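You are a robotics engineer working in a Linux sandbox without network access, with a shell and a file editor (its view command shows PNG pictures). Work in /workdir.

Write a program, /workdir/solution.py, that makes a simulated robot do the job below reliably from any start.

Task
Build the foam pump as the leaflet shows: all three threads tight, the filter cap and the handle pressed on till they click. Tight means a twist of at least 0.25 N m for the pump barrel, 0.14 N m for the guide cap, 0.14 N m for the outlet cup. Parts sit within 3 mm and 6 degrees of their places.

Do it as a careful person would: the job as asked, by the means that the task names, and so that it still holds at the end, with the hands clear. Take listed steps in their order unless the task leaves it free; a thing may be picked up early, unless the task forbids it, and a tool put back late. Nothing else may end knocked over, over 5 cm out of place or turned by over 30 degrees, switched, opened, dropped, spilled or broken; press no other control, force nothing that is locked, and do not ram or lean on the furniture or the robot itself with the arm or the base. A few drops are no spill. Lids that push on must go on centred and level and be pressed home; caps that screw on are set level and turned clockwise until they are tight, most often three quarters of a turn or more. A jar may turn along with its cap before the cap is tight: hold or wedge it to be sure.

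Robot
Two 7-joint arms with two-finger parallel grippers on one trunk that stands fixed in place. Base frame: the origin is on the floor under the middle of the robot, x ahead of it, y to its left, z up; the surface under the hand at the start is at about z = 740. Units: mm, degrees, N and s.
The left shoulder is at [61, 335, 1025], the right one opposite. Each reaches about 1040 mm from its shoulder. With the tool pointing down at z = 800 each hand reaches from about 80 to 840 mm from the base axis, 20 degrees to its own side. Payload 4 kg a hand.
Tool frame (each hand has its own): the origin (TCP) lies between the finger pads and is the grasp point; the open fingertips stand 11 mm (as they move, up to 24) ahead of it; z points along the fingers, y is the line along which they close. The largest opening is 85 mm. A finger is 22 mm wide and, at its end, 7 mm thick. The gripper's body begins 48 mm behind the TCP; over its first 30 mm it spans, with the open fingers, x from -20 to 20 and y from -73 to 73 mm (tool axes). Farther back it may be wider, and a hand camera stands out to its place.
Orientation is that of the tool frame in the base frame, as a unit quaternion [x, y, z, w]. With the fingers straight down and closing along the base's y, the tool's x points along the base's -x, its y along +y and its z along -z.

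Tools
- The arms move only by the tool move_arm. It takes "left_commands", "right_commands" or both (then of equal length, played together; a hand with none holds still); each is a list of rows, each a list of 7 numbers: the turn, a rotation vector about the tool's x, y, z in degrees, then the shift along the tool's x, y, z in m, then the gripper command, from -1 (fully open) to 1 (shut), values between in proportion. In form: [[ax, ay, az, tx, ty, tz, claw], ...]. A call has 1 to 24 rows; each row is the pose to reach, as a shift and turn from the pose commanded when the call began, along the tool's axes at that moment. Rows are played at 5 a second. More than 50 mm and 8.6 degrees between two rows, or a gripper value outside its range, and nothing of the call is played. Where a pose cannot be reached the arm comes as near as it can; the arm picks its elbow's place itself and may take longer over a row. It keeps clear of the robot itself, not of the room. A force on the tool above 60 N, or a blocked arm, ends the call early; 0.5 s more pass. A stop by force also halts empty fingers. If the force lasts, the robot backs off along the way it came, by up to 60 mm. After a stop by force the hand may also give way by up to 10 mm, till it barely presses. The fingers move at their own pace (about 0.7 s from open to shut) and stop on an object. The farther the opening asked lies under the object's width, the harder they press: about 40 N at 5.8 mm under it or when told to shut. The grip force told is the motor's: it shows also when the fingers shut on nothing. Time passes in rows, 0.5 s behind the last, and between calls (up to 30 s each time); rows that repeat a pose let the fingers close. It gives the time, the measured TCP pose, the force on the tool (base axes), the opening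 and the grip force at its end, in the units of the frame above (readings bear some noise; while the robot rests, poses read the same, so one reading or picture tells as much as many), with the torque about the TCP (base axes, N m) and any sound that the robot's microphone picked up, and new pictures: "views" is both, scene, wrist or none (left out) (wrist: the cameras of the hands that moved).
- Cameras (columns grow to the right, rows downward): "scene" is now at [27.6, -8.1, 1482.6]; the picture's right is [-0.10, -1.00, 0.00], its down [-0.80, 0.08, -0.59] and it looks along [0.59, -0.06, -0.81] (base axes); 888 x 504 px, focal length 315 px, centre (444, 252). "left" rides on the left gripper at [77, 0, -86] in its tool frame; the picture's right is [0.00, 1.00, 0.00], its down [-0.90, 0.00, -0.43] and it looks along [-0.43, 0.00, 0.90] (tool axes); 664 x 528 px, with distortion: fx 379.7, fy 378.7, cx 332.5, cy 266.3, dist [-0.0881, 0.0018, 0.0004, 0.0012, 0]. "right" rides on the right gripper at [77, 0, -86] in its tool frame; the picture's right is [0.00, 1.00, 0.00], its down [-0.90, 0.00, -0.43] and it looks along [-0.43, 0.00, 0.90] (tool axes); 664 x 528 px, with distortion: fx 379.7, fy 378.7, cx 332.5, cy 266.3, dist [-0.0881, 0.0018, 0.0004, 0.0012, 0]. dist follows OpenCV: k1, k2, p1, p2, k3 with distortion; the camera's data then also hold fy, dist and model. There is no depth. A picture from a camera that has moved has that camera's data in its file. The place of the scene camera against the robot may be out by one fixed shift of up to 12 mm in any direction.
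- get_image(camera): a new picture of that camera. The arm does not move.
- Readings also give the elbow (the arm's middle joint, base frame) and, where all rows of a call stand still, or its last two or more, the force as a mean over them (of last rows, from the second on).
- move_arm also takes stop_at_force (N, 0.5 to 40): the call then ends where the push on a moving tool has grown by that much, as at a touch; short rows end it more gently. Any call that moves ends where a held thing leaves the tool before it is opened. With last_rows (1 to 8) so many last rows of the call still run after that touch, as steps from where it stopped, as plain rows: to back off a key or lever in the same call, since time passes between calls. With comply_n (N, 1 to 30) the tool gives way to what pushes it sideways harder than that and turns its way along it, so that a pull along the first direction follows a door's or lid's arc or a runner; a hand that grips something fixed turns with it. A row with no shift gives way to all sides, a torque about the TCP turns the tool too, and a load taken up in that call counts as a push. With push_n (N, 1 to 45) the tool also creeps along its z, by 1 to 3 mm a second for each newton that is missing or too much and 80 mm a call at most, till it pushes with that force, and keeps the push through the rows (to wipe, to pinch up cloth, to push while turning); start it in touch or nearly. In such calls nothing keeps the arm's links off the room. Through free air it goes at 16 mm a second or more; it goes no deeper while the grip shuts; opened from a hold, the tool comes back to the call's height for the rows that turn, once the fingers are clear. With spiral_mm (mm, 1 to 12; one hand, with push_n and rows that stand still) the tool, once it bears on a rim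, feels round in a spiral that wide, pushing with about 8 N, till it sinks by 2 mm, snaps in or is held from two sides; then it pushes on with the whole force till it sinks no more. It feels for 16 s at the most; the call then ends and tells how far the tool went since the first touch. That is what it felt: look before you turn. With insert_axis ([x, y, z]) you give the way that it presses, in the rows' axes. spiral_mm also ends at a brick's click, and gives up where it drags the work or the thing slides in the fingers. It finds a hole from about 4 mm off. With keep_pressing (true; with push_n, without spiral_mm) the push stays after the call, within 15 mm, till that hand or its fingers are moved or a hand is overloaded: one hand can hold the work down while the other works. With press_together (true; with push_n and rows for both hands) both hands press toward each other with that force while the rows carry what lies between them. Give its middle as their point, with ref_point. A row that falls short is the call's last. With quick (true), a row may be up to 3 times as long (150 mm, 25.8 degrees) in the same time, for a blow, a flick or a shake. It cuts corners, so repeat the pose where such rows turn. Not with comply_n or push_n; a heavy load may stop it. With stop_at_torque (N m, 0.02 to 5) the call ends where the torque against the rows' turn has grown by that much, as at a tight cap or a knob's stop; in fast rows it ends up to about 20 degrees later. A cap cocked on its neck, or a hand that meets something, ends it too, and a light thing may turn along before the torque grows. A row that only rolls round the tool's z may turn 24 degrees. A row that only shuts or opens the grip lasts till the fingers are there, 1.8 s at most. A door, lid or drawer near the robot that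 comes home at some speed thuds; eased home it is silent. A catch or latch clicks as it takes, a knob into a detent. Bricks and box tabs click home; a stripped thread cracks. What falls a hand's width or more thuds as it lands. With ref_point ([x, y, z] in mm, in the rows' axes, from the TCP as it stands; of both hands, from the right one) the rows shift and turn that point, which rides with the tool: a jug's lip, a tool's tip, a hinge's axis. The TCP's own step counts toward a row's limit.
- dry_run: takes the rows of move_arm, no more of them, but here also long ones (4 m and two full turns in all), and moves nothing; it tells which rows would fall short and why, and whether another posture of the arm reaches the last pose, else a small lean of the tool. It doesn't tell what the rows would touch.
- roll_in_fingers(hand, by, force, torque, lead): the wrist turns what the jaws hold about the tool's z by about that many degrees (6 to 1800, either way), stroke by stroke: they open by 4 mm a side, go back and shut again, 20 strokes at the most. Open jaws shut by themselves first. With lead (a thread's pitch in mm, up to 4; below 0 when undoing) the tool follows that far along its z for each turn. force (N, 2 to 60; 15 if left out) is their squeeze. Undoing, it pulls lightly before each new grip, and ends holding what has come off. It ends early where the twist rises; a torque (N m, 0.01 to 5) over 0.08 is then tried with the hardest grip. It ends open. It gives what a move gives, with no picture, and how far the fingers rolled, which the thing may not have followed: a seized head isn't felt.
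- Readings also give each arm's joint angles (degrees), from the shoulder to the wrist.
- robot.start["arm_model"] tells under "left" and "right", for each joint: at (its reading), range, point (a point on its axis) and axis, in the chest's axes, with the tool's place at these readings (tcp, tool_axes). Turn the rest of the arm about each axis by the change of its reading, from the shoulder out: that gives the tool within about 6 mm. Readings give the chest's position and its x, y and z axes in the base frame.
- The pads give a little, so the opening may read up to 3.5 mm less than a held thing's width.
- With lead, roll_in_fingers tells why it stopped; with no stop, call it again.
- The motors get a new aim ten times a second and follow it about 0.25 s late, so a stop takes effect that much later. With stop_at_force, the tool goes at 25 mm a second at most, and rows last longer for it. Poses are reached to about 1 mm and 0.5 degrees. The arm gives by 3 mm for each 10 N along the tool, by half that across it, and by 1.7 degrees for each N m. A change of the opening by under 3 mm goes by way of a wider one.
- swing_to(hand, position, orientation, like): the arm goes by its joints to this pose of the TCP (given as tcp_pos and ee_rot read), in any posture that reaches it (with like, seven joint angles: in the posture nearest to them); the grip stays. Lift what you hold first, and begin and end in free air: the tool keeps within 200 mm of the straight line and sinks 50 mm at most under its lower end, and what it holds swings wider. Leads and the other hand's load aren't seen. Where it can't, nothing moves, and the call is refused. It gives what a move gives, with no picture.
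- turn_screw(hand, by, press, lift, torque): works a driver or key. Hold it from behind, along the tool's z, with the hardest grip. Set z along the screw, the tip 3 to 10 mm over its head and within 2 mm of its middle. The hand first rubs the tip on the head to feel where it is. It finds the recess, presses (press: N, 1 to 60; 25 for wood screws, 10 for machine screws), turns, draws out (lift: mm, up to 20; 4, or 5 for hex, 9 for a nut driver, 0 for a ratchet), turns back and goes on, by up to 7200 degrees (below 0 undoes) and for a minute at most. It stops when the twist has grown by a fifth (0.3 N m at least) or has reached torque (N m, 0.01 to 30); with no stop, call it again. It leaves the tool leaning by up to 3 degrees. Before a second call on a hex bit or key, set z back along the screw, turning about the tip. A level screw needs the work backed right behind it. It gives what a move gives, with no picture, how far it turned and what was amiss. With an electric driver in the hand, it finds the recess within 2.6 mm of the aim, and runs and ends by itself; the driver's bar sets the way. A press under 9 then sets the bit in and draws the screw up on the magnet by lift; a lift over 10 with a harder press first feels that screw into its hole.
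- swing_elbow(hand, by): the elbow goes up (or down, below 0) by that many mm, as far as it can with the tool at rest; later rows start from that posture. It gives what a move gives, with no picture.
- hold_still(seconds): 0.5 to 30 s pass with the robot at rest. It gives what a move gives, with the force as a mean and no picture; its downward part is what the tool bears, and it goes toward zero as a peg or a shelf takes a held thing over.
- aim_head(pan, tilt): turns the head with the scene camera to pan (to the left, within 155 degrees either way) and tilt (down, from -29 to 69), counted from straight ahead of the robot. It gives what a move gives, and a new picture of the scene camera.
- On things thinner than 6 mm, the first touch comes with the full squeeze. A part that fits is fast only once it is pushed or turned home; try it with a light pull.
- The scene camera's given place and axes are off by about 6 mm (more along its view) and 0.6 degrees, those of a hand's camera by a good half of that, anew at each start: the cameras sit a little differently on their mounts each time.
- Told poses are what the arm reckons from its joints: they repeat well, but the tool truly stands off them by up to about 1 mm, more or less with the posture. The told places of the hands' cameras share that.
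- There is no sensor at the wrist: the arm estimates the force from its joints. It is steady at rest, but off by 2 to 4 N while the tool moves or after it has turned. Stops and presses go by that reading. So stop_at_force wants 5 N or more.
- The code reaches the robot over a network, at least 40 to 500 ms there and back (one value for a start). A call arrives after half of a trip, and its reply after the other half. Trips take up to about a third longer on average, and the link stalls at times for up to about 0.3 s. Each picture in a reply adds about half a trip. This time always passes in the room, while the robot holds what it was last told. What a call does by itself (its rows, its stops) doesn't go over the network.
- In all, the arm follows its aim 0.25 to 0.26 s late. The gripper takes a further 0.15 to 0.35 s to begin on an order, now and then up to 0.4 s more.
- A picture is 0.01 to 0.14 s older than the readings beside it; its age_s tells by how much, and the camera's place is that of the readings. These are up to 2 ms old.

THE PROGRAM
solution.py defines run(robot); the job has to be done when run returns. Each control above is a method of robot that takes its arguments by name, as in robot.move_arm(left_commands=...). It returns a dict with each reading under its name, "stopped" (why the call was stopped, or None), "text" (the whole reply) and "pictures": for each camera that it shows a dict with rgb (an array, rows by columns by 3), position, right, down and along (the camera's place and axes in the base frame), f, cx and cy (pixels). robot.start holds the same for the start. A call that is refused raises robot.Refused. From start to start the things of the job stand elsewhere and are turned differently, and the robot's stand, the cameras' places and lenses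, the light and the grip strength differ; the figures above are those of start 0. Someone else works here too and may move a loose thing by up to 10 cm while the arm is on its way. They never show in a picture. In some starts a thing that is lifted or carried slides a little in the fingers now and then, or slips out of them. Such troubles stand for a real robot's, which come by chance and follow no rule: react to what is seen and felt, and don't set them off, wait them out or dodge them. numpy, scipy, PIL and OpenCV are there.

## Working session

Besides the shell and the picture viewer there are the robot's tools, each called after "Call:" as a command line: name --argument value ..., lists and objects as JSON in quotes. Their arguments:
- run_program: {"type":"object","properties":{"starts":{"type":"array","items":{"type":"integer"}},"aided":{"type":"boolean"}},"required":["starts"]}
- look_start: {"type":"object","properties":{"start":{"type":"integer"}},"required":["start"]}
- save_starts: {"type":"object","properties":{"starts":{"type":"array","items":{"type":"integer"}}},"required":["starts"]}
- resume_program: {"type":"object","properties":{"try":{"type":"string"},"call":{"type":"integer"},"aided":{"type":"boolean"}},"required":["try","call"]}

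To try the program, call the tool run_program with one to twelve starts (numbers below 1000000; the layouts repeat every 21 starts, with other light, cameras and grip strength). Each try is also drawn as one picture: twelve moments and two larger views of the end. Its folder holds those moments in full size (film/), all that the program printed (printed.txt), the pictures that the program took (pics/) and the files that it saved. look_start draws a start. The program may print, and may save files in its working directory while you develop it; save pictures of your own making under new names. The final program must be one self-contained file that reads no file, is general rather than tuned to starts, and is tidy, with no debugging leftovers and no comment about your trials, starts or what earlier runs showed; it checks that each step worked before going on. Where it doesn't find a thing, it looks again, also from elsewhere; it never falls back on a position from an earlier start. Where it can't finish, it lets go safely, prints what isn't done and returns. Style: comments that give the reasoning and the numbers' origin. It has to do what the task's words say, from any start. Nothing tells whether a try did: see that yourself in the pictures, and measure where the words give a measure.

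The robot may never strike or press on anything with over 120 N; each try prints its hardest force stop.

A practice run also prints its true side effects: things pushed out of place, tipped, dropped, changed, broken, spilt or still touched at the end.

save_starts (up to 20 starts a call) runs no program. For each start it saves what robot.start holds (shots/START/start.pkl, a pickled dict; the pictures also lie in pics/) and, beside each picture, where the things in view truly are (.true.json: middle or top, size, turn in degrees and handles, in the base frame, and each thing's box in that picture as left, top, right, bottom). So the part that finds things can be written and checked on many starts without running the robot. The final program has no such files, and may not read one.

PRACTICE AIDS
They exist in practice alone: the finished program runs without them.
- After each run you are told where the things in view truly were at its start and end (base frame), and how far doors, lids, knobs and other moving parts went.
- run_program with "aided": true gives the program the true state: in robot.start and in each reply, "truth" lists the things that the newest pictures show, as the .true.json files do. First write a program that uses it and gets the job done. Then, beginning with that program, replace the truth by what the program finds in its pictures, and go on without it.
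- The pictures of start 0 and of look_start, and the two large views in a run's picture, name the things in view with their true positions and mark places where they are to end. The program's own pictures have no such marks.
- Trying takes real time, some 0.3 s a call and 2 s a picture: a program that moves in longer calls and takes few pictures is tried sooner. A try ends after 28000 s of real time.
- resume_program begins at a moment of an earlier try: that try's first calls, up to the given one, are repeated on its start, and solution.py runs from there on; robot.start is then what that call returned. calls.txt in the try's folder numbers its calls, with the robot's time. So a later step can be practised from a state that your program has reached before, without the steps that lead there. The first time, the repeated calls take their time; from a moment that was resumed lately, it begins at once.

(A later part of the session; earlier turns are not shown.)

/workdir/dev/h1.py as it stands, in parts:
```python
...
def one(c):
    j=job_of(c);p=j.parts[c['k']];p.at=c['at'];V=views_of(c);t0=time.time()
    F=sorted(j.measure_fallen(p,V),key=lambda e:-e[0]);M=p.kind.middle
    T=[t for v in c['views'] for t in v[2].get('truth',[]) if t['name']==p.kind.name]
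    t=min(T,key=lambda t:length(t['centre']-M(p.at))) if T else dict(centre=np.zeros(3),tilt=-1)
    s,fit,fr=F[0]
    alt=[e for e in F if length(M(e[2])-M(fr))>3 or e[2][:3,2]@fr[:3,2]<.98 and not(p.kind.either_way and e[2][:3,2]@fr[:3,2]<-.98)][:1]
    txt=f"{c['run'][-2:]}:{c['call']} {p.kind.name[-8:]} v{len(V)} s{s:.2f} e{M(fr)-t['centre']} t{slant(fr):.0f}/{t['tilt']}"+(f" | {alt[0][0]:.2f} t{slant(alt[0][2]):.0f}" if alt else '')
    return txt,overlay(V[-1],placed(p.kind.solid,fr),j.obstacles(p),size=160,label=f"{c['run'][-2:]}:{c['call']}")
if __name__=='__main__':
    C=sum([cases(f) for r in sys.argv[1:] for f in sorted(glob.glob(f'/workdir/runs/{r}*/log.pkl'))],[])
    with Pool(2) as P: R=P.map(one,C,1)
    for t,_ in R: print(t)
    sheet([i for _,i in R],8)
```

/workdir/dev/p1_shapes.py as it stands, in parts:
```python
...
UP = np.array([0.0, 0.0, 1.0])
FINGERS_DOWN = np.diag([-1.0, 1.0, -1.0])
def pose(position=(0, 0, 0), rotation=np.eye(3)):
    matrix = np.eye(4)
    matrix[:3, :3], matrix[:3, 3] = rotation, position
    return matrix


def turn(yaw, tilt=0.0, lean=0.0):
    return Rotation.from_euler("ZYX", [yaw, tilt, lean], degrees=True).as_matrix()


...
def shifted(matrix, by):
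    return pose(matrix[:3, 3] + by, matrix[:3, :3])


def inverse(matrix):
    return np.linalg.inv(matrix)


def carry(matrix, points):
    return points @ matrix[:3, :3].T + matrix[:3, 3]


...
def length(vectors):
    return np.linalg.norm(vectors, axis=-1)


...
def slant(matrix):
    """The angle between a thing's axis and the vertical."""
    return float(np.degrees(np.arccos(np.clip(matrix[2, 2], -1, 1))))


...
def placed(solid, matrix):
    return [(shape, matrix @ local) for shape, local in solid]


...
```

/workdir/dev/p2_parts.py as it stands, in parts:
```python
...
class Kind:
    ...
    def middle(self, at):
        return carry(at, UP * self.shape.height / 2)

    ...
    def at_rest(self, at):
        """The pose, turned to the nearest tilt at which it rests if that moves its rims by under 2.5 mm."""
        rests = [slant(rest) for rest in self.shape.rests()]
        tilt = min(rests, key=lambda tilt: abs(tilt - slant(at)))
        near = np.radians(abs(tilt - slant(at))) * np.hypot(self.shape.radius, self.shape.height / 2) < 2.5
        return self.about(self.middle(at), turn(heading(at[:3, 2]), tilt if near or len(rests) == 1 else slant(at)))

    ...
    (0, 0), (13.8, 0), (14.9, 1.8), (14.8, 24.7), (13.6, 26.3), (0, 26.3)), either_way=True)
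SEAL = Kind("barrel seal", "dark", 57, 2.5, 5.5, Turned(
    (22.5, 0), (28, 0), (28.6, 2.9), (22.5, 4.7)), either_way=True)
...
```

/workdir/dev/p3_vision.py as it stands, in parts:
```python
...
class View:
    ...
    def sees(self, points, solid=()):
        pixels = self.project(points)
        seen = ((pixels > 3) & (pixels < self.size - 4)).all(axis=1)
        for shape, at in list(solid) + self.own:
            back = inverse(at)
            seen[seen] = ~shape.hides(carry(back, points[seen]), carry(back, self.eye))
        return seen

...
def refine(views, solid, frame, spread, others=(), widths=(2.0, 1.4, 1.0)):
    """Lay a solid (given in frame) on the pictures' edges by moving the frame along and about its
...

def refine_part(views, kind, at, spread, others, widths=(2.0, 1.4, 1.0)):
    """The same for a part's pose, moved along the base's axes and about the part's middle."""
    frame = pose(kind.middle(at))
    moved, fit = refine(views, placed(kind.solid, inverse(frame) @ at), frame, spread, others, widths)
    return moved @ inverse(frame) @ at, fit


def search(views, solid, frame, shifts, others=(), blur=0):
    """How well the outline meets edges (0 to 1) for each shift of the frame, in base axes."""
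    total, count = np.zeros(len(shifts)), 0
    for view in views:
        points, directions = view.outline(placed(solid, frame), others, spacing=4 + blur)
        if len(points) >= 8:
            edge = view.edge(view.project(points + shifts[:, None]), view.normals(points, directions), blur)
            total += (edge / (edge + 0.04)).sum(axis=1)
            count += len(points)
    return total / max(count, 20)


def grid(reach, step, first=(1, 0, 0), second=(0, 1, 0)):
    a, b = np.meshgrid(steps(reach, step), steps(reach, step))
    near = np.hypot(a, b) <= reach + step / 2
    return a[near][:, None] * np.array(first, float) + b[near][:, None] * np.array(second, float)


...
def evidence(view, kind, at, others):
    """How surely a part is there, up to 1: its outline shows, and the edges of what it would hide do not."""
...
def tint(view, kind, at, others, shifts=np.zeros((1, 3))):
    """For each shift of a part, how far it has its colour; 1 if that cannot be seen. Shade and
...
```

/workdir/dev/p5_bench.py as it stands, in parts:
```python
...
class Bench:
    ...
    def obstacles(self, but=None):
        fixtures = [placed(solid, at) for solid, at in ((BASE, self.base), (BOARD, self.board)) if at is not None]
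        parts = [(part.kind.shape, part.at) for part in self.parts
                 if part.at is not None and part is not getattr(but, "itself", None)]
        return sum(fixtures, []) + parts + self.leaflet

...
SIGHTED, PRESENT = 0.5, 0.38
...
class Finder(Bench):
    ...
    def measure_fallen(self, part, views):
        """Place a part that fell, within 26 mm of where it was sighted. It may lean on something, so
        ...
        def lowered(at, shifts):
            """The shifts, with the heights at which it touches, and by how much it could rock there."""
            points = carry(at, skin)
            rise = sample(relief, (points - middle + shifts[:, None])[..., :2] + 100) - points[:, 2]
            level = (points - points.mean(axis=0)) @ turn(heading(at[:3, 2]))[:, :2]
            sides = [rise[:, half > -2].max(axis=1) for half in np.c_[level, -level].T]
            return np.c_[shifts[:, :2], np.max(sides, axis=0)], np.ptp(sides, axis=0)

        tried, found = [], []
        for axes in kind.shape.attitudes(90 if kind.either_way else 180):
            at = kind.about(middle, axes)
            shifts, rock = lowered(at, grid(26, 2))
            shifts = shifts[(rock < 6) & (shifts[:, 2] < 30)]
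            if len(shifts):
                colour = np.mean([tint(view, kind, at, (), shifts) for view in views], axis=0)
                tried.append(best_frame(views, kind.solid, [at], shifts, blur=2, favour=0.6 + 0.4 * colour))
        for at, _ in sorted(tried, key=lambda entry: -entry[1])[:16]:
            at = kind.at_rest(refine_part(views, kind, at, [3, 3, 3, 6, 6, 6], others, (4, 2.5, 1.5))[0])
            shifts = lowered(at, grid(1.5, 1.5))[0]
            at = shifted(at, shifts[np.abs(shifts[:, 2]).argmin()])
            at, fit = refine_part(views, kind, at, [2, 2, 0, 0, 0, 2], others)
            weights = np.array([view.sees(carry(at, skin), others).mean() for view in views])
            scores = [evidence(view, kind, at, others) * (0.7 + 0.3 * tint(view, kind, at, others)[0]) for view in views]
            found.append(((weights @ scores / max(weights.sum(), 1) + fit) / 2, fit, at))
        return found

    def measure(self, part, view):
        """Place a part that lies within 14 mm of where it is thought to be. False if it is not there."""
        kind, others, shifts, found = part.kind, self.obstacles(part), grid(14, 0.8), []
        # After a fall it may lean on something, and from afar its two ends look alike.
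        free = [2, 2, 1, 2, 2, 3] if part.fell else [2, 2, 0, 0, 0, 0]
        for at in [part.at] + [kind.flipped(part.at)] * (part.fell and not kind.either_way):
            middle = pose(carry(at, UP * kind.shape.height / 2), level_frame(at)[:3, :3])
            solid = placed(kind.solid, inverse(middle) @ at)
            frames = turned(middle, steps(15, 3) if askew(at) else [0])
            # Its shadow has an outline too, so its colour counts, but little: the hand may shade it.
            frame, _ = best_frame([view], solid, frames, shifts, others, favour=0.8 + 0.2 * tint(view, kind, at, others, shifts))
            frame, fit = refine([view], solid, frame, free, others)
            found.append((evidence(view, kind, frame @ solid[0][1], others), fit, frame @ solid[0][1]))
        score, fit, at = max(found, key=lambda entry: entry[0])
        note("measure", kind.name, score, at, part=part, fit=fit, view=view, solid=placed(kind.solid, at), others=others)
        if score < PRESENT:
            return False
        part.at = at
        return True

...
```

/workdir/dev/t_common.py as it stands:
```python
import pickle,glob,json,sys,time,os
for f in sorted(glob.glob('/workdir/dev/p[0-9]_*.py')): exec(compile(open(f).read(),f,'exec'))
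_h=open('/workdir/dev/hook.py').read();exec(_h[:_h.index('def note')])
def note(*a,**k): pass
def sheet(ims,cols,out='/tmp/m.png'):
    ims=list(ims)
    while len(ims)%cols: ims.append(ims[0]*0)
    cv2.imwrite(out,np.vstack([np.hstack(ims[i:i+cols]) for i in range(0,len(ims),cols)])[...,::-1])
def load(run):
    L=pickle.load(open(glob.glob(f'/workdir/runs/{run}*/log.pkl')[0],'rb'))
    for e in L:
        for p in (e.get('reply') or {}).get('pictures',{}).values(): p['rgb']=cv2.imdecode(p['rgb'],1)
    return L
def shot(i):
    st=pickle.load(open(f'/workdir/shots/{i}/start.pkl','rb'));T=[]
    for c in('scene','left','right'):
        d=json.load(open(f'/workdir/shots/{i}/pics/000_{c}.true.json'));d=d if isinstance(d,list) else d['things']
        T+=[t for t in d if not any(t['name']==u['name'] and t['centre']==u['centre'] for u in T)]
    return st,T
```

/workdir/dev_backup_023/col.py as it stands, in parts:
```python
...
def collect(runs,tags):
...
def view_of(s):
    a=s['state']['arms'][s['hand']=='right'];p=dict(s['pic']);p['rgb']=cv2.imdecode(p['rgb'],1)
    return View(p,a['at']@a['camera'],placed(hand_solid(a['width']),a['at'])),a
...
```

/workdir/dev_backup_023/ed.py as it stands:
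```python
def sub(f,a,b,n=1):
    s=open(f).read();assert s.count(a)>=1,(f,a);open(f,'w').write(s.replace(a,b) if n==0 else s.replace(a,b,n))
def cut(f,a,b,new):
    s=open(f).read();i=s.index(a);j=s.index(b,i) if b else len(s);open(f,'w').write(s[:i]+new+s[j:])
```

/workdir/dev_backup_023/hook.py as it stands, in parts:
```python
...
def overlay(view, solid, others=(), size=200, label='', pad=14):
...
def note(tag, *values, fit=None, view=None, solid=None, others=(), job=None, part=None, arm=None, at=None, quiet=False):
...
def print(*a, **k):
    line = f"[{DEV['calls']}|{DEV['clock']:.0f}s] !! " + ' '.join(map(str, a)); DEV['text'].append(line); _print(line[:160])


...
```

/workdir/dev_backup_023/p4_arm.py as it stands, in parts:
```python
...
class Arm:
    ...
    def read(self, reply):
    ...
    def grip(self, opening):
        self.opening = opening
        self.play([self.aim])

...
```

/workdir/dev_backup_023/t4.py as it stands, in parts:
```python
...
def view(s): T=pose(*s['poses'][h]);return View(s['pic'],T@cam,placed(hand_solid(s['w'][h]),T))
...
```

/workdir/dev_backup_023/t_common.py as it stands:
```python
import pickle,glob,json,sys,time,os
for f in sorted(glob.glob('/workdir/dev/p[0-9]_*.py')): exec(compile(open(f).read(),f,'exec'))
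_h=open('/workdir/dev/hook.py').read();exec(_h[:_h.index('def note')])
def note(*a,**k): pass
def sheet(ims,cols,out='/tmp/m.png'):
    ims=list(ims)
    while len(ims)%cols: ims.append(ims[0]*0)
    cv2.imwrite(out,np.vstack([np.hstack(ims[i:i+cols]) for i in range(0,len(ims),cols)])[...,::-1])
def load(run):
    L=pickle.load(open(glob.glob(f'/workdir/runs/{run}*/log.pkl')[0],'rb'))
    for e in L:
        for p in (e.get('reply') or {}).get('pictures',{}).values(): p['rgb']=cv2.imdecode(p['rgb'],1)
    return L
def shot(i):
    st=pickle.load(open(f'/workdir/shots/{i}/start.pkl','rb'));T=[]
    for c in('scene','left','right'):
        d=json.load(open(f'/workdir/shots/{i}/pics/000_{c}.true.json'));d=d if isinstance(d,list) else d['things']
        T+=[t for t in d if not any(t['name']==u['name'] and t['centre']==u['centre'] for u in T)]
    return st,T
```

```bash
cd /workdir/dev; time python3 h1.py 023 022
```

```text
80:132 lter cap v2 s0.64 e[-0.3 -1.  -0.5] t0/0 | 0.57 t7
80:236 piston v2 s0.31 e[-11.9 -49.4 -40.2] t98/0 | 0.26 t88
81:28 marble v2 s0.55 e[-2.3 -2.  -0.3] t0/32
81:70 lve cage v2 s0.78 e[ 0.1 -0.5 -0.2] t0/0 | 0.69 t13
81:111 r filter v2 s0.67 e[-0.2  0.1  0.3] t0/0 | 0.59 t13
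81:165 lter cap v2 s0.75 e[-0.8  0.2  0.1] t0/0 | 0.56 t9
81:260 piston v3 s0.69 e[-0.1  0.1  0.2] t98/98 | 0.54 t98
81:368 p handle v2 s0.64 e[-0.3  0.1  0.1] t90/90 | 0.55 t90
82:135 lter cap v2 s0.76 e[-0.1 -1.2  0.4] t30/30 | 0.42 t11
83:159 lter cap v3 s0.63 e[-0.4 -0.1 -0.1] t0/0 | 0.50 t9
84:24 marble v2 s0.58 e[-1.6 -1.3 -0.7] t0/1
84:78 lve cage v2 s0.86 e[-0.1 -0.2 -0.6] t0/0 | 0.78 t14
84:133 rel seal v3 s0.54 e[0.5 0.4 0.6] t33/34 | 0.41 t44
85:112 rel seal v1 s0.77 e[-0.4 -1.  -0.3] t22/24 | 0.56 t37
86:40 marble v2 s0.76 e[-0.2 -0.1  0.3] t0/66
86:126 rel seal v2 s0.56 e[-0.5 -0.6 -0.7] t33/40 | 0.50 t44
87:25 marble v2 s0.68 e[ 0.1 -0.3 -0.6] t0/73
87:54 marble v2 s0.59 e[-0.7 -0.4 -0.6] t0/27
87:257 piston v2 s0.60 e[-0.7 -1.1 -0.2] t98/98 | 0.51 t98
87:313 uide cap v2 s0.54 e[-1.1 -1.9 -0.3] t180/180 | 0.53 t168
87:384 r buffer v2 s0.73 e[-0.2 -1.   0.2] t0/0 | 0.61 t17
87:412 p handle v3 s0.63 e[ 686.4 -121.7  753.3] t176/-1 | 0.57 t8
88:93 r filter v2 s0.65 e[-0.2 -0.2  0.2] t0/0 | 0.51 t21
88:281 r buffer v1 s0.53 e[-7.2 -0.8  8.5] t57/180 | 0.49 t100
89:261 r buffer v2 s0.74 e[-0.3  0.3  0.6] t0/0 | 0.55 t14
89:294 p handle v1 s0.50 e[512.2 170.4 621.5] t25/0 | 0.47 t62
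90:68 lve cage v2 s0.67 e[-0.4 -0.1  2.3] t176/180 | 0.57 t166
90:181 lter cap v2 s0.64 e[-2.1 -1.3  1.5] t0/0 | 0.61 t10
90:260 p barrel v2 s0.65 e[ 0.3 -0.5  1. ] t92/92 | 0.43 t85
90:334 piston v2 s0.75 e[-0.9 -0.8  2. ] t0/0 | 0.51 t5
91:43 marble v2 s0.80 e[-0.7 -0.2 -0.5] t0/15
91:151 rel seal v2 s0.55 e[-1.2 -0.2  0.4] t19/25 | 0.52 t12
91:257 tlet cup v2 s0.46 e[-0.5 -0.6  0.3] t0/0 | 0.44 t11
91:552 p barrel v2 s0.75 e[-0.2  0.4 -0.6] t92/92 | 0.39 t90
69:185 p barrel v2 s0.72 e[ 0.5 -0.9  0.7] t0/0 | 0.54 t5
69:222 piston v1 s0.63 e[-1.  -2.2  0.1] t98/98 | 0.53 t98
72:288 p handle v2 s0.72 e[1.4 0.2 0.3] t0/0 | 0.60 t14
73:142 tlet cup v2 s0.56 e[-0.7 -1.7 -0.4] t89/90 | 0.35 t78
74:166 p barrel v2 s0.61 e[-0.5 -2.   0.4] t90/92 | 0.40 t90
77:87 r filter v2 s0.64 e[-0.  -1.1  0.2] t0/0 | 0.52 t15
79:246 p barrel v3 s0.59 e[-0.1 -0.5  0.7] t92/92 | 0.44 t90
real	2m5.893s
user	3m55.273s
sys	0m1.469s
```

```bash
cd /workdir/dev; cat > /tmp/e2.py <<'E'
from ed import *
f='p5_bench.py'
cut(f,"        for at, _ in sorted(tried, key=lambda entry: -entry[1])[:16]:","    def measure(self, part, view):",'''        for at, _ in sorted(tried, key=lambda entry: -entry[1])[:16]:
            frame = pose(kind.middle(at))
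            solid = placed(kind.solid, inverse(frame) @ at)
            frame, fit = refine(views, solid, frame, [3, 3, 3, 6, 6, 6], others, (4, 2.5, 1.5, 1))
            at = frame @ solid[0][1]
            weights = np.array([view.sees(carry(at, skin), others).mean() for view in views])
            scores = [evidence(view, kind, at, others) * (0.7 + 0.3 * tint(view, kind, at, others)[0]) for view in views]
            # A pose loses 2 % for each millimetre by which it would float, sink in or rock.
            at = kind.at_rest(at)
            shifts, rock = lowered(at, grid(1.5, 1.5))
            amiss = length(shifts) + rock
            found.append(((weights @ scores / max(weights.sum(), 1) + fit) / 2 * (1 - 0.02 * amiss.min()),
                          shifted(at, shifts[amiss.argmin()])))
        score, at = max(found, key=lambda entry: entry[0], default=(0, None))
        note("fallen", kind.name, score, at, part=part, fit=score, view=views[-1], solid=placed(kind.solid, at) if found else None, others=others)
        part.at = at if score > SIGHTED else None
        return part.at is not None

''')
cut('p3_vision.py',"def refine_part(","def search(views","")
f='h1.py'
cut(f,"    F=sorted","if __name__",'''    got=[];M=p.kind.middle;m0=M(p.at)
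    import t_common;t_common.note=lambda tag,n,s,at,**k:got.extend((s,at));j.measure_fallen(p,V);s,fr=got
    T=[t for v in c['views'] for t in v[2].get('truth',[]) if t['name']==p.kind.name]
    t=min(T,key=lambda t:length(t['centre']-m0)) if T else dict(centre=np.zeros(3),tilt=-1)
    txt=f"{c['run'][-2:]}:{c['call']} {p.kind.name[-6:]} v{len(V)} s{s:.2f} e{length(M(fr)-t['centre']):.1f} t{slant(fr):.0f}/{t['tilt']}"
    return txt,overlay(V[-1],placed(p.kind.solid,fr),j.obstacles(p),size=160,label=f"{c['run'][-2:]}:{c['call']}")
''')
sub(f,"for t,_ in R: print(t)","print(' | '.join(t for t,_ in R))")
E
python3 - < /tmp/e2.py; time python3 h1.py 023 022
```

```text
80:132 er cap v2 s0.72 e0.6 t0/0 | 80:236 piston v2 s0.27 e64.4 t98/0 | 81:28 marble v2 s0.60 e0.5 t0/32 | 81:70 e cage v2 s0.78 e0.7 t0/0 | 81:111 filter v2 s0.71 e0.3 t0/0 | 81:165 er cap v2 s0.74 e0.8 t0/0 | 81:260 piston v3 s0.70 e0.5 t98/98 | 81:368 handle v2 s0.66 e0.2 t90/90 | 82:135 er cap v2 s0.77 e1.9 t30/30 | 83:159 er cap v3 s0.69 e0.5 t0/0 | 84:24 marble v2 s0.77 e1.1 t0/1 | 84:78 e cage v2 s0.85 e0.9 t0/0 | 84:133 l seal v3 s0.60 e0.2 t33/34 | 85:112 l seal v1 s0.74 e1.4 t23/24 | 86:40 marble v2 s0.79 e0.6 t0/66 | 86:126 l seal v2 s0.58 e2.3 t43/40 | 87:25 marble v2 s0.78 e1.7 t0/73 | 87:54 marble v2 s0.71 e1.0 t0/27 | 87:257 piston v2 s0.62 e1.0 t98/98 | 87:313 de cap v2 s0.68 e0.9 t180/180 | 87:384 buffer v2 s0.71 e0.7 t0/0 | 87:412 handle v3 s0.74 e1026.9 t176/-1 | 88:93 filter v2 s0.64 e0.4 t0/0 | 88:281 buffer v1 s0.52 e11.2 t57/180 | 89:261 buffer v2 s0.75 e0.8 t0/0 | 89:294 handle v1 s0.50 e822.9 t49/0 | 90:68 e cage v2 s0.78 e2.7 t176/180 | 90:181 er cap v2 s0.75 e1.7 t0/0 | 90:260 barrel v2 s0.73 e1.0 t92/92 | 90:334 piston v2 s0.74 e2.1 t0/0 | 91:43 marble v2 s0.76 e1.1 t0/15 | 91:151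 l seal v2 s0.62 e3.1 t19/25 | 91:257 et cup v2 s0.74 e0.4 t0/0 | 91:552 barrel v2 s0.75 e0.9 t92/92 | 69:185 barrel v2 s0.72 e1.2 t0/0 | 69:222 piston v1 s0.64 e0.8 t98/98 | 72:288 handle v2 s0.73 e1.4 t0/0 | 73:142 et cup v2 s0.61 e1.4 t89/90 | 74:166 barrel v2 s0.59 e2.1 t90/92 | 77:87 filter v2 s0.67 e0.9 t0/0 | 79:246 barrel v3 s0.60 e1.0 t92/92
real	1m59.251s
user	3m41.430s
sys	0m1.375s
```

```bash
cd /workdir/dev; cat > /tmp/q.py <<'E'
exec(open('/workdir/dev/t_common.py').read())
L=pickle.load(open(f'/workdir/runs/023_start82/log.pkl','rb'))
for e in L:
    if 'reply' in e and (148<=e['call']<=160 or 164<=e['call']<=171):
        r=e['reply'];
        if 'right_tcp_pos' not in r: continue
        y=Rotation.from_matrix(Rotation.from_quat(r['right_ee_rot']).as_matrix()@FINGERS_DOWN).as_euler('ZYX',degrees=True)
        print(e['call'],len(e['kw'].get('right_commands',[])),np.array(r['right_tcp_pos']),y,np.array(r['right_joint angles']),[str(v)[:150] for k,v in r.items() if 'reach' in k])
print([(j['range']) for j in L[0]['reply']['arm_model']['right']['joints']] if 'joints' in L[0]['reply']['arm_model']['right'] else L[0]['reply']['arm_model']['right'])
E
python3 /tmp/q.py; sed -n '/^\[25[0-9]|/,/^\[325|/p' /workdir/runs/023_start91/notes.txt | cut -c1-170 | grep -v "base \|tall\|neighbour" | head -30
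```

```text
148 24 [460.8  -0.9 899.6] [178.8 -22.3   0.2] [ 35.1  49.3   6.3  61.8 -15.9  88.6 -28.1] []
149 8 [457.3   1.1 819.7] [150.3 -27.    0.2] [ 30.6  51.9   7.5  75.3 -29.   72.4 -41.2] []
150 1 [457.3   1.2 820.2] [150.2 -26.9   0.2] [ 30.6  51.8   7.5  75.3 -29.   72.3 -41.2] []
151 7 [465.3 -15.8 811.1] [142.1 -26.9   0.3] [ 28.4  50.8   8.4  79.9 -32.   68.  -43. ] []
152 2 [465.  -15.3 811.2] [142.3 -27.2  -0.1] [ 28.1  50.7   8.1  80.2 -32.3  67.7 -42.5] []
153 2 [464.8 -15.  770.3] [142.3 -27.2  -0.1] [ 28.5  54.6   8.7  80.9 -34.4  64.  -39.6] []
154 1 [464.9 -15.  770.7] [142.3 -27.2  -0.1] [ 28.5  54.6   8.7  80.9 -34.4  64.1 -39.6] []
156 18 [453.2   7.2 784.7] [134.9  62.   -0.2] [  96.5   79.3   55.2   79.6    2.8   60.4 -112. ] []
157 1 [453.1   7.4 784.9] [134.8  62.1  -0.3] [  96.5   79.2   55.2   79.6    2.8   60.4 -112. ] []
158 6 [452.5   7.9 777.9] [134.7  62.4  -0.4] [  96.5   80.2   55.    79.     2.6   60.6 -112.6] []
159 7 [452.7   8.4 777.3] [135.3  62.1   0.3] [  96.2   80.1   54.8   78.8    2.5   60.7 -112.2] []
160 1 [452.8   8.4 777.3] [135.3  62.1   0.3] [  96.2   80.1   54.8   78.8    2.5   60.8 -112.2] []
164 0 [ 379.7 -520.5 1099.3] [-50.3   0.1  -0. ] [ -3.    8.5  33.2  88.6 175.4 -84.5 -13.9] []
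165 0 [ 379.7 -520.5 1099.4] [-50.3   0.1  -0. ] [ -3.    8.5  33.2  88.6 175.4 -84.5 -13.9] []
166 0 [ 379.7 -520.5 1099.4] [-50.3   0.1  -0. ] [ -3.    8.5  33.2  88.6 175.4 -84.5 -13.9] []
167 0 [ 379.7 -520.5 1099.4] [-50.3   0.1  -0. ] [ -3.    8.5  33.2  88.6 175.4 -84.5 -13.9] []
168 0 [ 379.8 -520.4 1099.4] [-50.3   0.1  -0. ] [ -3.    8.5  33.1  88.6 175.4 -84.5 -13.9] []
169 24 [440.8 -58.9 899.3] [165.1 -23.8  -0. ] [  60.8   69.2   89.9   79.1  112.3 -117.4 -175.4] ['row 23 (row 23: joint 6, 7 at its end (1 is at the shoulder); short by 22.0 mm and 7.0 degrees)']
170 9 [440.9 -58.9 900.7] [165.1 -23.8  -0. ] [  60.7   69.1   89.9   79.   112.4 -117.4 -175.5] ['row 3 (row 3: joint 6, 7 at its end (1 is at the shoulder); short by 22.0 mm and 7.0 degrees)']
171 9 [440.8 -57.9 899.4] [164.8 -23.9  -0.5] [  60.7   69.    89.7   79.4  112.  -117.3 -175.6] ['row 3 (row 3: joint 6, 7 at its end (1 is at the shoulder); short by 22.0 mm and 7.0 degrees)']
{'at': [-32.55, 20.91, -72.9, 87.51, 19.97, 86.25, 139.39], 'range': [[-175.0, 175.0], [-126.0, 126.0], [-175.0, 175.0], [2.0, 145.0], [-175.0, 175.0], [-117.0, 117.0], [-175.0, 175.0]], 'point': [[60.0, -330.0, -128.4], [57.1, -334.5, 0.0], [117.0, -380.3, 196.5], [176.5, -416.1, 395.2], [330.7, -276.2, 384.0], [410.9, -207.3, 377.2], [410.9, -207.0, 209.7]], 'axis': [[0.0, 0.0, 1.0], [0.5381, 0.8429, 0.0], [-0.3008, 0.192, -0.9341], [-0.5944, 0.7282, 0.3411], [-0.7581, -0.6489, 0.0643], [-0.6503, 0.7597, 0.0003], [-0.0006, -0.0009, 1.0]], 'slides': [False, False, False, False, False, False, False], 'tcp': [411.0, -206.9, 67.7], 'tool_axes': [[-1.0, 0.0009, -0.0006], [0.0009, 1.0, 0.0009], [0.0006, 0.0009, -1.0]]}
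[253|559s] grip outlet cup 41.60 32.10 [0.5 3.1 0.3]
[255] DROP outlet cup at [633.4, -337.5, 809.7]
[255|562s] !! outlet cup: it slipped out of the fingers
[255|562s] step outlet cup
[257|566s] sight outlet cup 0.69 [ 630.8 -377.6  739.9]y0 ERR [-0.2  0.4  0.3] z740 t0 y-37
[259|572s] measure outlet cup 0.72 [ 631.1 -378.   740.1]y0 fit=0.79 ERR [0.1 0.1 0.5] z740 t0 y-37
[259|572s] plan outlet cup right [-75.   0.   0.] -75 None 0
[262|579s] grip outlet cup 41.60 31.70 [-0.9 -0.7  0.5]
[265|584s] hold outlet cup [-0.3 -0.1  0. ]y-0 [-0.3 -0.1  0.1]y0 0.65 fit=0.65 ERR [ 0.8 -0.1 -0.4] z812 t0 y-37
[268|592s] insert outlet cup 0 [-0.1 -0.   6.1] [-0.3 -0.4  1.3] None ERR [ 0.3  0.4 -0.4] z779 t0 y-38
[272|598s] seated outlet cup 0.67 [0.2 0.1 6.3]y-0 fit=0.77 ERR [ 0.3  0.4 -0.3] z779 t0 y-38
[275|671s] roll outlet cup 1200 0.10 980.00 False [-0.   0.1 -4.4] ERR [0.3 0.4 5.7] z774 t0 y61
[276|695s] roll outlet cup 1200 0.10 71.00 True [ 0.2 -0.1 -4.1] ERR [0.3 0.4 5.7] z773 t0 y-22
[277|709s] roll outlet cup 18 0.28 2.00 True [ 0.3 -1.2 -3.9] ERR [0.3 0.4 5.7] z773 t0 y-36
[283|728s] seated outlet cup 0.64 [0.1 0.  0.4]y-0 fit=0.73 ERR [ 0.3  0.6 -0.1] z773 t0 y-36
[283|728s] step pump barrel
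[286|737s] measure pump barrel 0.78 [599.1 260.2 739.9]y0 fit=0.76 ERR [0.1 0.2 0.5] z740 t0 y31
[286|737s] plan pump barrel left [ 30. -10.   0.] 30 None 0
[291|745s] grip pump barrel 50.80 33.60 [ 0.1 -0.8  1.4]
[294|752s] hold pump barrel [0.6 0.1 0.1]y0 [0.8 0.  0. ]y0 0.76 fit=0.75 ERR [-0.7 -0.5 -0.2] z811 t0 y31
[298|759s] insert pump barrel 0 [ 0.  -0.1 25.2] [-0.4  1.   0.3] None ERR [ 0.1 -0.2 -0.4] z797 t0 y32
[299|760s] !! pump barrel: it does not go in
[301|763s] hold pump barrel [-0. -0. -0.]y-0 [-0. -0. -0.]y-0 0.74 fit=0.75 ERR [-0.9 -0.1  0.4] z811 t1 y32
[303|768s] insert pump barrel 0 [-0.1 -0.4 25.1] [-0.4  0.   2.7] None ERR [-1.  -0.4 -0.4] z797 t0 y31
[304|770s] !! pump barrel: it does not go in
[306|773s] hold pump barrel [-0.  0.  0.]y0 [-0.  0.  0.]y0 0.77 fit=0.77 ERR [-0.3 -0.4  0.1] z811 t0 y32
[308|778s] insert pump barrel 0 [ 0.1  0.4 25.3] [-0.4 -0.7  1.4] None ERR [-0.9 -0.  -0.1] z798 t0 y32
[309|779s] !! pump barrel: it does not go in
[311|782s] hold pump barrel [-0.  0. -0.]y0 [-0.  0.  0.]y0 0.76 fit=0.76 ERR [-0.1 -0.3 -0.2] z811 t1 y32
[313|788s] insert pump barrel 0 [ 0.7  0.3 25. ] [-1.3  0.1  1.6] None ERR [ 0.1 -0.3  0.3] z797 t0 y31
```

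```bash
cd /workdir/dev; sed -n '/^\[19[0-9]|/,/^\[23[0-9]/p' /workdir/runs/023_start91/notes.txt | cut -c1-170 | grep -v "base \|tall\|neighbour" | head -16; echo; grep -h -E "(hold|insert|tamp) barrel seal" /workdir/runs/02[12]*/notes.txt | sed 's/barrel seal//; s/^\[[^]]*\]//' | cut -c1-150 | awk '/insert/{printf "%s || %s\n", h, $0; next} /hold/{h=$0}' | sed 's/  */ /g; s/ERR \[[^]]*\]//g;s/ y-\?[0-9]*//g' | cut -c1-190
```

```text
[190|422s] grip barrel seal 48.90 2.50 [ 2.5 -0.5  4.5]
[192|425s] !! barrel seal: the fingers did not close on it
[192|425s] step barrel seal
[194|431s] sight barrel seal 0.77 [673.9   0.2 756.9]y0 ERR [  6.9   1.2 -18.8] z764 t20 y-84
[196|436s] measure barrel seal 0.57 [672.3  -5.7 756.5]/2@-9 fit=0.48 ERR [  5.3  -4.7 -19.2] z764 t20 y-84
[196|436s] !! barrel seal: no hand can get at it where it seems to be
[196|436s] step barrel seal
[198|442s] sight barrel seal 0.76 [672.7   0.2 756.9]y0 ERR [  5.7   1.2 -18.8] z764 t20 y-84
[200|447s] measure barrel seal 0.57 [672.1  -5.4 757.4]/2@-36 fit=0.51 ERR [  5.2  -4.5 -18.2] z764 t20 y-84
[200|447s] plan barrel seal right [-75.   0.   0.] -75 None 0
[207|456s] grip barrel seal 55.90 30.50 [-0.9  0.7  1.5]
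[210|461s] hold barrel seal [-0.4  0.2  0.3]y-0 [-8.6  0.2 -9.6]/21@-0 0.41 fit=0.17 ERR [  4.9 -14.5 -11.7] z822 t18 y-86
[212|467s] insert barrel seal 19.30 [ 0.2 -0.6 19.2] [0.6 1.4 1. ] None ERR [ 18.6 -10.3 -11. ] z795 t4 y-41
[216|474s] seated barrel seal 0.56 [-0.4 -0.  -0. ]y0 fit=0.43 ERR [ 16.   -8.1 -12.3] z752 t56 y-52
[219|482s] tamp barrel seal [-0.3  0.4 -4. ] [-0.3 -1.5  0.2] ERR [ 20.   -0.1 -12.3] z747 t55 y-56
[222|487s] seated barrel seal 0.47 [-0.1  0.1  0.6]y0 fit=0.38 ERR [ 20.3  -0.6 -11.6] z747 t55 y-56

 hold [-0.5 -0. 1. ]y-0 [-1. 0.1 1.6]y-0 0.59 fit=0.56  z811 t1 || insert 3.09 [-0.4 0. 2.3] [-0.2 -1.7 0.1] None  z770 t1
 hold [-0.7 -0.2 0.5]y-0 [-2.2 0.1 2.1]/3@180 0.53 fit=0.51  z811 t2 || insert 3.98 [ 0.3 -0.4 13.2] [-0.8 0.2 -1.5] None  z773 t11
 hold [-0.2 0.1 0.1]y-0 [-0.5 0.1 0. ]/12@-180 0.63 fit=0.38  z804 t13 || insert 5.79 [-0.1 -0.1 8.3] [-0.2 0.3 2.1] None  z767 t13
 hold [-0.9 -0.1 0.3]y0 [-2.2 0. 2.2]/3@-180 0.54 fit=0.48  z811 t3 || insert 3.39 [0.5 0.6 3.9] [2.4 1.6 0.8] None  z770 t3
 hold [-0.1 -0.1 0.2]y-0 [-0.4 -0.1 0.6]/2@180 0.53 fit=0.47  z822 t2 || insert 4.60 [-0.1 0.3 4.4] [ 0.7 0.9 -0.3] None  z770 t2
 hold [-1.1 -0.3 0.9]y0 [-2.3 -0.3 2.4]/3@-180 0.50 fit=0.37  z811 t2 || insert 3.06 [-0. -0.4 3.1] [-0.8 0.8 0.8] None  z770 t2
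 hold [-0.2 -0.1 0.2]/1@-180 [-0.8 -0.1 2.2]y0 0.65 fit=0.56  z811 t1 || insert 3.99 [-0.6 -0.2 4.2] [0.4 0.5 1.2] None  z771 t1
 hold [ 0. -0.1 -0.5]y0 [-0.3 -0.1 1.6]/1@-180 0.62 fit=0.56  z812 t0 || insert 4.33 [ 0.6 -0.3 15.6] [-1.5 1.1 -0.9] None  z782 t0
 hold [-0. -0. 0.]y0 [-0.4 -0. 1.2]/2@180 0.61 fit=0.57  z811 t0 || insert 4.31 [0.1 0.3 4.1] [0.8 0.6 0.9] None  z770 t0
 hold [-0.3 -0.1 0.2]y-0 [-1.5 -0.3 1.6]/3@180 0.51 fit=0.39  z811 t2 || insert 4.17 [0.1 0.1 3.7] [-0.8 -0.6 -0.2] None  z770 t2
 hold [-0.8 0.1 0.4]y-0 [-1.3 0.1 1.3]/2@180 0.49 fit=0.45  z811 t2 || insert 3.24 [-0.1 0.3 3.1] [-1. 0.9 -0.8] None  z770 t2
 hold [-0.4 0.1 -0.1]y-0 [-1. 0.1 2.4]/1@-180 0.49 fit=0.49  z810 t1 || insert 4.43 [0.2 0.7 4.1] [ 1.7 -0.7 0.3] None  z771 t1
 hold [-0.8 -0.1 0. ]y0 [-1.2 -0.1 0.6]y-0 0.53 fit=0.58  z811 t1 || insert 4.28 [-0.1 -0.1 3.6] [-0.7 0.4 -0.6] None  z770 t2
 hold [-0.8 -0.1 0.9]y-0 [-1.3 0. 1.5]y0 0.60 fit=0.57  z812 t1 || insert 2.86 [0.1 0.1 2.9] [-2.2 -2.8 1.9] None  z770 t2
 hold [-0.7 0.1 0.7]y0 [-1.5 -0. 0.8]/5@180 0.53 fit=0.45  z811 t4 || insert 3.03 [ 0.2 -0.1 3.7] [-1.5 1. 2.2] None  z767 t8
 hold [ 0.2 -0.1 -0.9]y0 [-0.3 -0.1 0.1]/2@-180 0.64 fit=0.71  z811 t1 || insert 5.02 [ 0.4 -0. 5.1] [ 0.5 -0.1 2.5] None  z770 t1
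 hold [ 0.5 -0.1 -1.4]/1@-180 [ 0.4 -0.1 -1.3]/2@-180 0.74 fit=0.66  z812 t1 || insert 5.64 [ 0.2 -0.1 5.4] [ 0.8 -1. 0. ] None  z770 t1
 hold [-0.7 -0. -0.1]y-0 [-1.8 -0.1 -0.2]/6@180 0.43 fit=0.38  z811 t6 || insert 1.77 [ 0.1 -0.8 11.1] [ 1.2 -2.7 -0.1] None  z772 t13
 hold [ 0.3 -0.2 0.3]y-0 [-0.4 -0.3 -1.6]/15@180 0.52 fit=0.38  z806 t12 || insert 3.84 [ 0.4 -0.4 14.8] [-1.4 -0.6 0.2] None  z781 t4
 hold [ 0.8 0.1 -1.3]y0 [ 0.4 -0.2 -0.5]/6@180 0.62 fit=0.46  z811 t4 || insert 4.87 [-0.4 -0.3 4.7] [ 0.1 -0.2 0.9] None  z769 t5
 hold [ 0.8 0.1 -1.5]/1@180 [ 0.5 0.1 -0.9]/2@-180 0.78 fit=0.73  z812 t1 || insert 5.64 [-0.6 0.3 5.1] [-0.7 -1.7 1. ] None  z770 t1
 hold [ 0.7 0. -1.1]/1@-180 [ 0.5 0. -0.8]/1@180 0.80 fit=0.81  z812 t0 || insert 5.13 [ 0.3 -0.5 5. ] [0.4 0.2 1.7] None  z770 t1
 hold [-0.3 -0.2 -0.7]y-0 [-0.8 0. -0.1]/3@-180 0.54 fit=0.48  z811 t2 || insert 4.71 [0.1 0.3 4.8] [ 0.9 -0.1 1.3] None  z770 t2
 hold [ 0.2 -0.1 -0.9]y-0 [-0.1 0.1 -0.7]/2@-180 0.72 fit=0.56  z810 t2 || insert 5.45 [0. 0.1 4.9] [-2.4 0.4 -1.6] None  z770 t2
 hold [ 0.3 0. -1. ]/1@-180 [ 0.1 0. -0.5]/1@180 0.82 fit=0.80  z809 t1 || insert 5.11 [-0.3 0.7 5.3] [ 1.4 -0.9 -0.7] None  z770 t1
 hold [-0.2 0.2 -0.4]y0 [-0.5 0.1 -0.1]/2@-180 0.45 fit=0.51  z811 t4 || insert 4.27 [0.3 0. 4. ] [ 0. -1.1 -0.9] None  z769 t4
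 hold [ 0.1 -0.1 -0.3]y-0 [-0. -0.1 0. ]/1@180 0.75 fit=0.74  z811 t1 || insert 4.83 [0.6 0.1 5.1] [-0.2 0.3 1. ] None  z771 t1
 hold [ 0.1 -0. -0.6]y-0 [ 0.1 -0.3 -0.9]/3@-180 0.66 fit=0.46  z812 t2 || insert 5.54 [ 0.4 -0.2 5.4] [0.9 0.8 2.6] None  z770 t3
```

```bash
cd /workdir/dev; cat > h2.py <<'E'
# seal in the fingers: variants of the hold fit against the truth, relative to the base's error
from col import *
S=collect(['019','021','022','023'],('hold','base'));rows=[]
for a,b in zip(S,S[1:]):
    if a['tag']=='hold' and a['raw'][0]=='barrel seal' and b['call']==a['call']:
        v,arm=view_of(a);T={t['name']:t for t in a['truth']};t=T['barrel seal']
        if t['tilt']>16: continue
        be=(b['raw'][0][:3,3]-T['foam pump base']['centre'])*(1,1,0)
        kind=SEAL;at=arm['at'];grip=at@pose(carry(arm['hold'],UP*kind.grip));solid=placed(kind.solid,inverse(grip)@at@arm['hold']);out=[]
        for sp,w in (([.3,.3,.5,0,.2,0],(2,1.4,1)),([.3,.3,.5,0,3,0],(3,2,1.4,1)),([.1,.1,.1,0,3,0],(3,2,1.4,1)),([.3,.3,.05,0,3,0],(3,2,1.4,1)),([.05,.3,.05,0,3,0],(3,2,1.4,1)),([0,0,0,0,3,0],(3,2,1.4,1))):
            fs=[refine([v],solid,grip@pose(rotation=turn(0,k)),sp,widths=w) for k in ((0,) if sp[4]<1 else (-8,-4,0,4,8))];f,fit=max(fs,key=lambda e:e[1]);p=f@solid[0][1]
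            e=(kind.middle(p)-t['centre']-be)@at[:3,:3];out.append([*e,slant(p)-t['tilt'],fit])
        rows.append(out)
        if length(out[0][:2])>1: print(a['run'],a['call'],t['tilt'],np.array(out)[:,:2].ravel(),be@at[:3,:3])
R=np.array(rows);print(len(R));np.set_printoptions(precision=2);print(R.mean(0));print(R.std(0))
E
python3 h2.py
```

```text
021_start63 95 0 [1.1 0.1 0.6 0.  0.4 0.1 0.4 0.1 0.3 0.1 0.2 0.1] [-0.4 -0.3  0. ]
021_start63 100 0 [ 1.  -0.1  0.6 -0.1  0.5 -0.1  0.6 -0.1  0.4 -0.1  0.2 -0.1] [-0.2 -0.4 -0. ]
021_start65 120 2 [-0.8  0.8 -0.9  0.4 -1.   0.8 -1.2  0.9 -0.9  0.5 -0.7  0.6] [ 0.7 -0.4  0. ]
022_start71 97 12 [-1.2  0.3 -1.5  0.4 -1.7  0.4 -1.8  0.4 -1.6  0.3 -1.5  0.5] [ 0.6 -0.8  0. ]
022_start77 109 4 [-0.8  0.8 -1.1  0.8 -1.   0.8 -1.2  0.8 -0.8  0.8 -0.6  0.6] [ 0.5 -0.3  0. ]
40
[[ 0.04  0.19  0.11 -1.84  0.62]
 [-0.29  0.17  0.67  0.24  0.68]
 [-0.31  0.18  0.77  0.24  0.66]
 [-0.42  0.18  0.85  0.45  0.66]
 [-0.22  0.19  0.84  0.65  0.64]
 [-0.15  0.2   0.88  0.89  0.58]]
[[0.5  0.38 1.09 2.72 0.14]
 [0.48 0.34 0.88 1.46 0.11]
 [0.46 0.34 0.84 1.82 0.11]
 [0.5  0.35 0.86 1.6  0.11]
 [0.47 0.36 0.88 1.57 0.12]
 [0.48 0.33 0.89 1.51 0.13]]
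```

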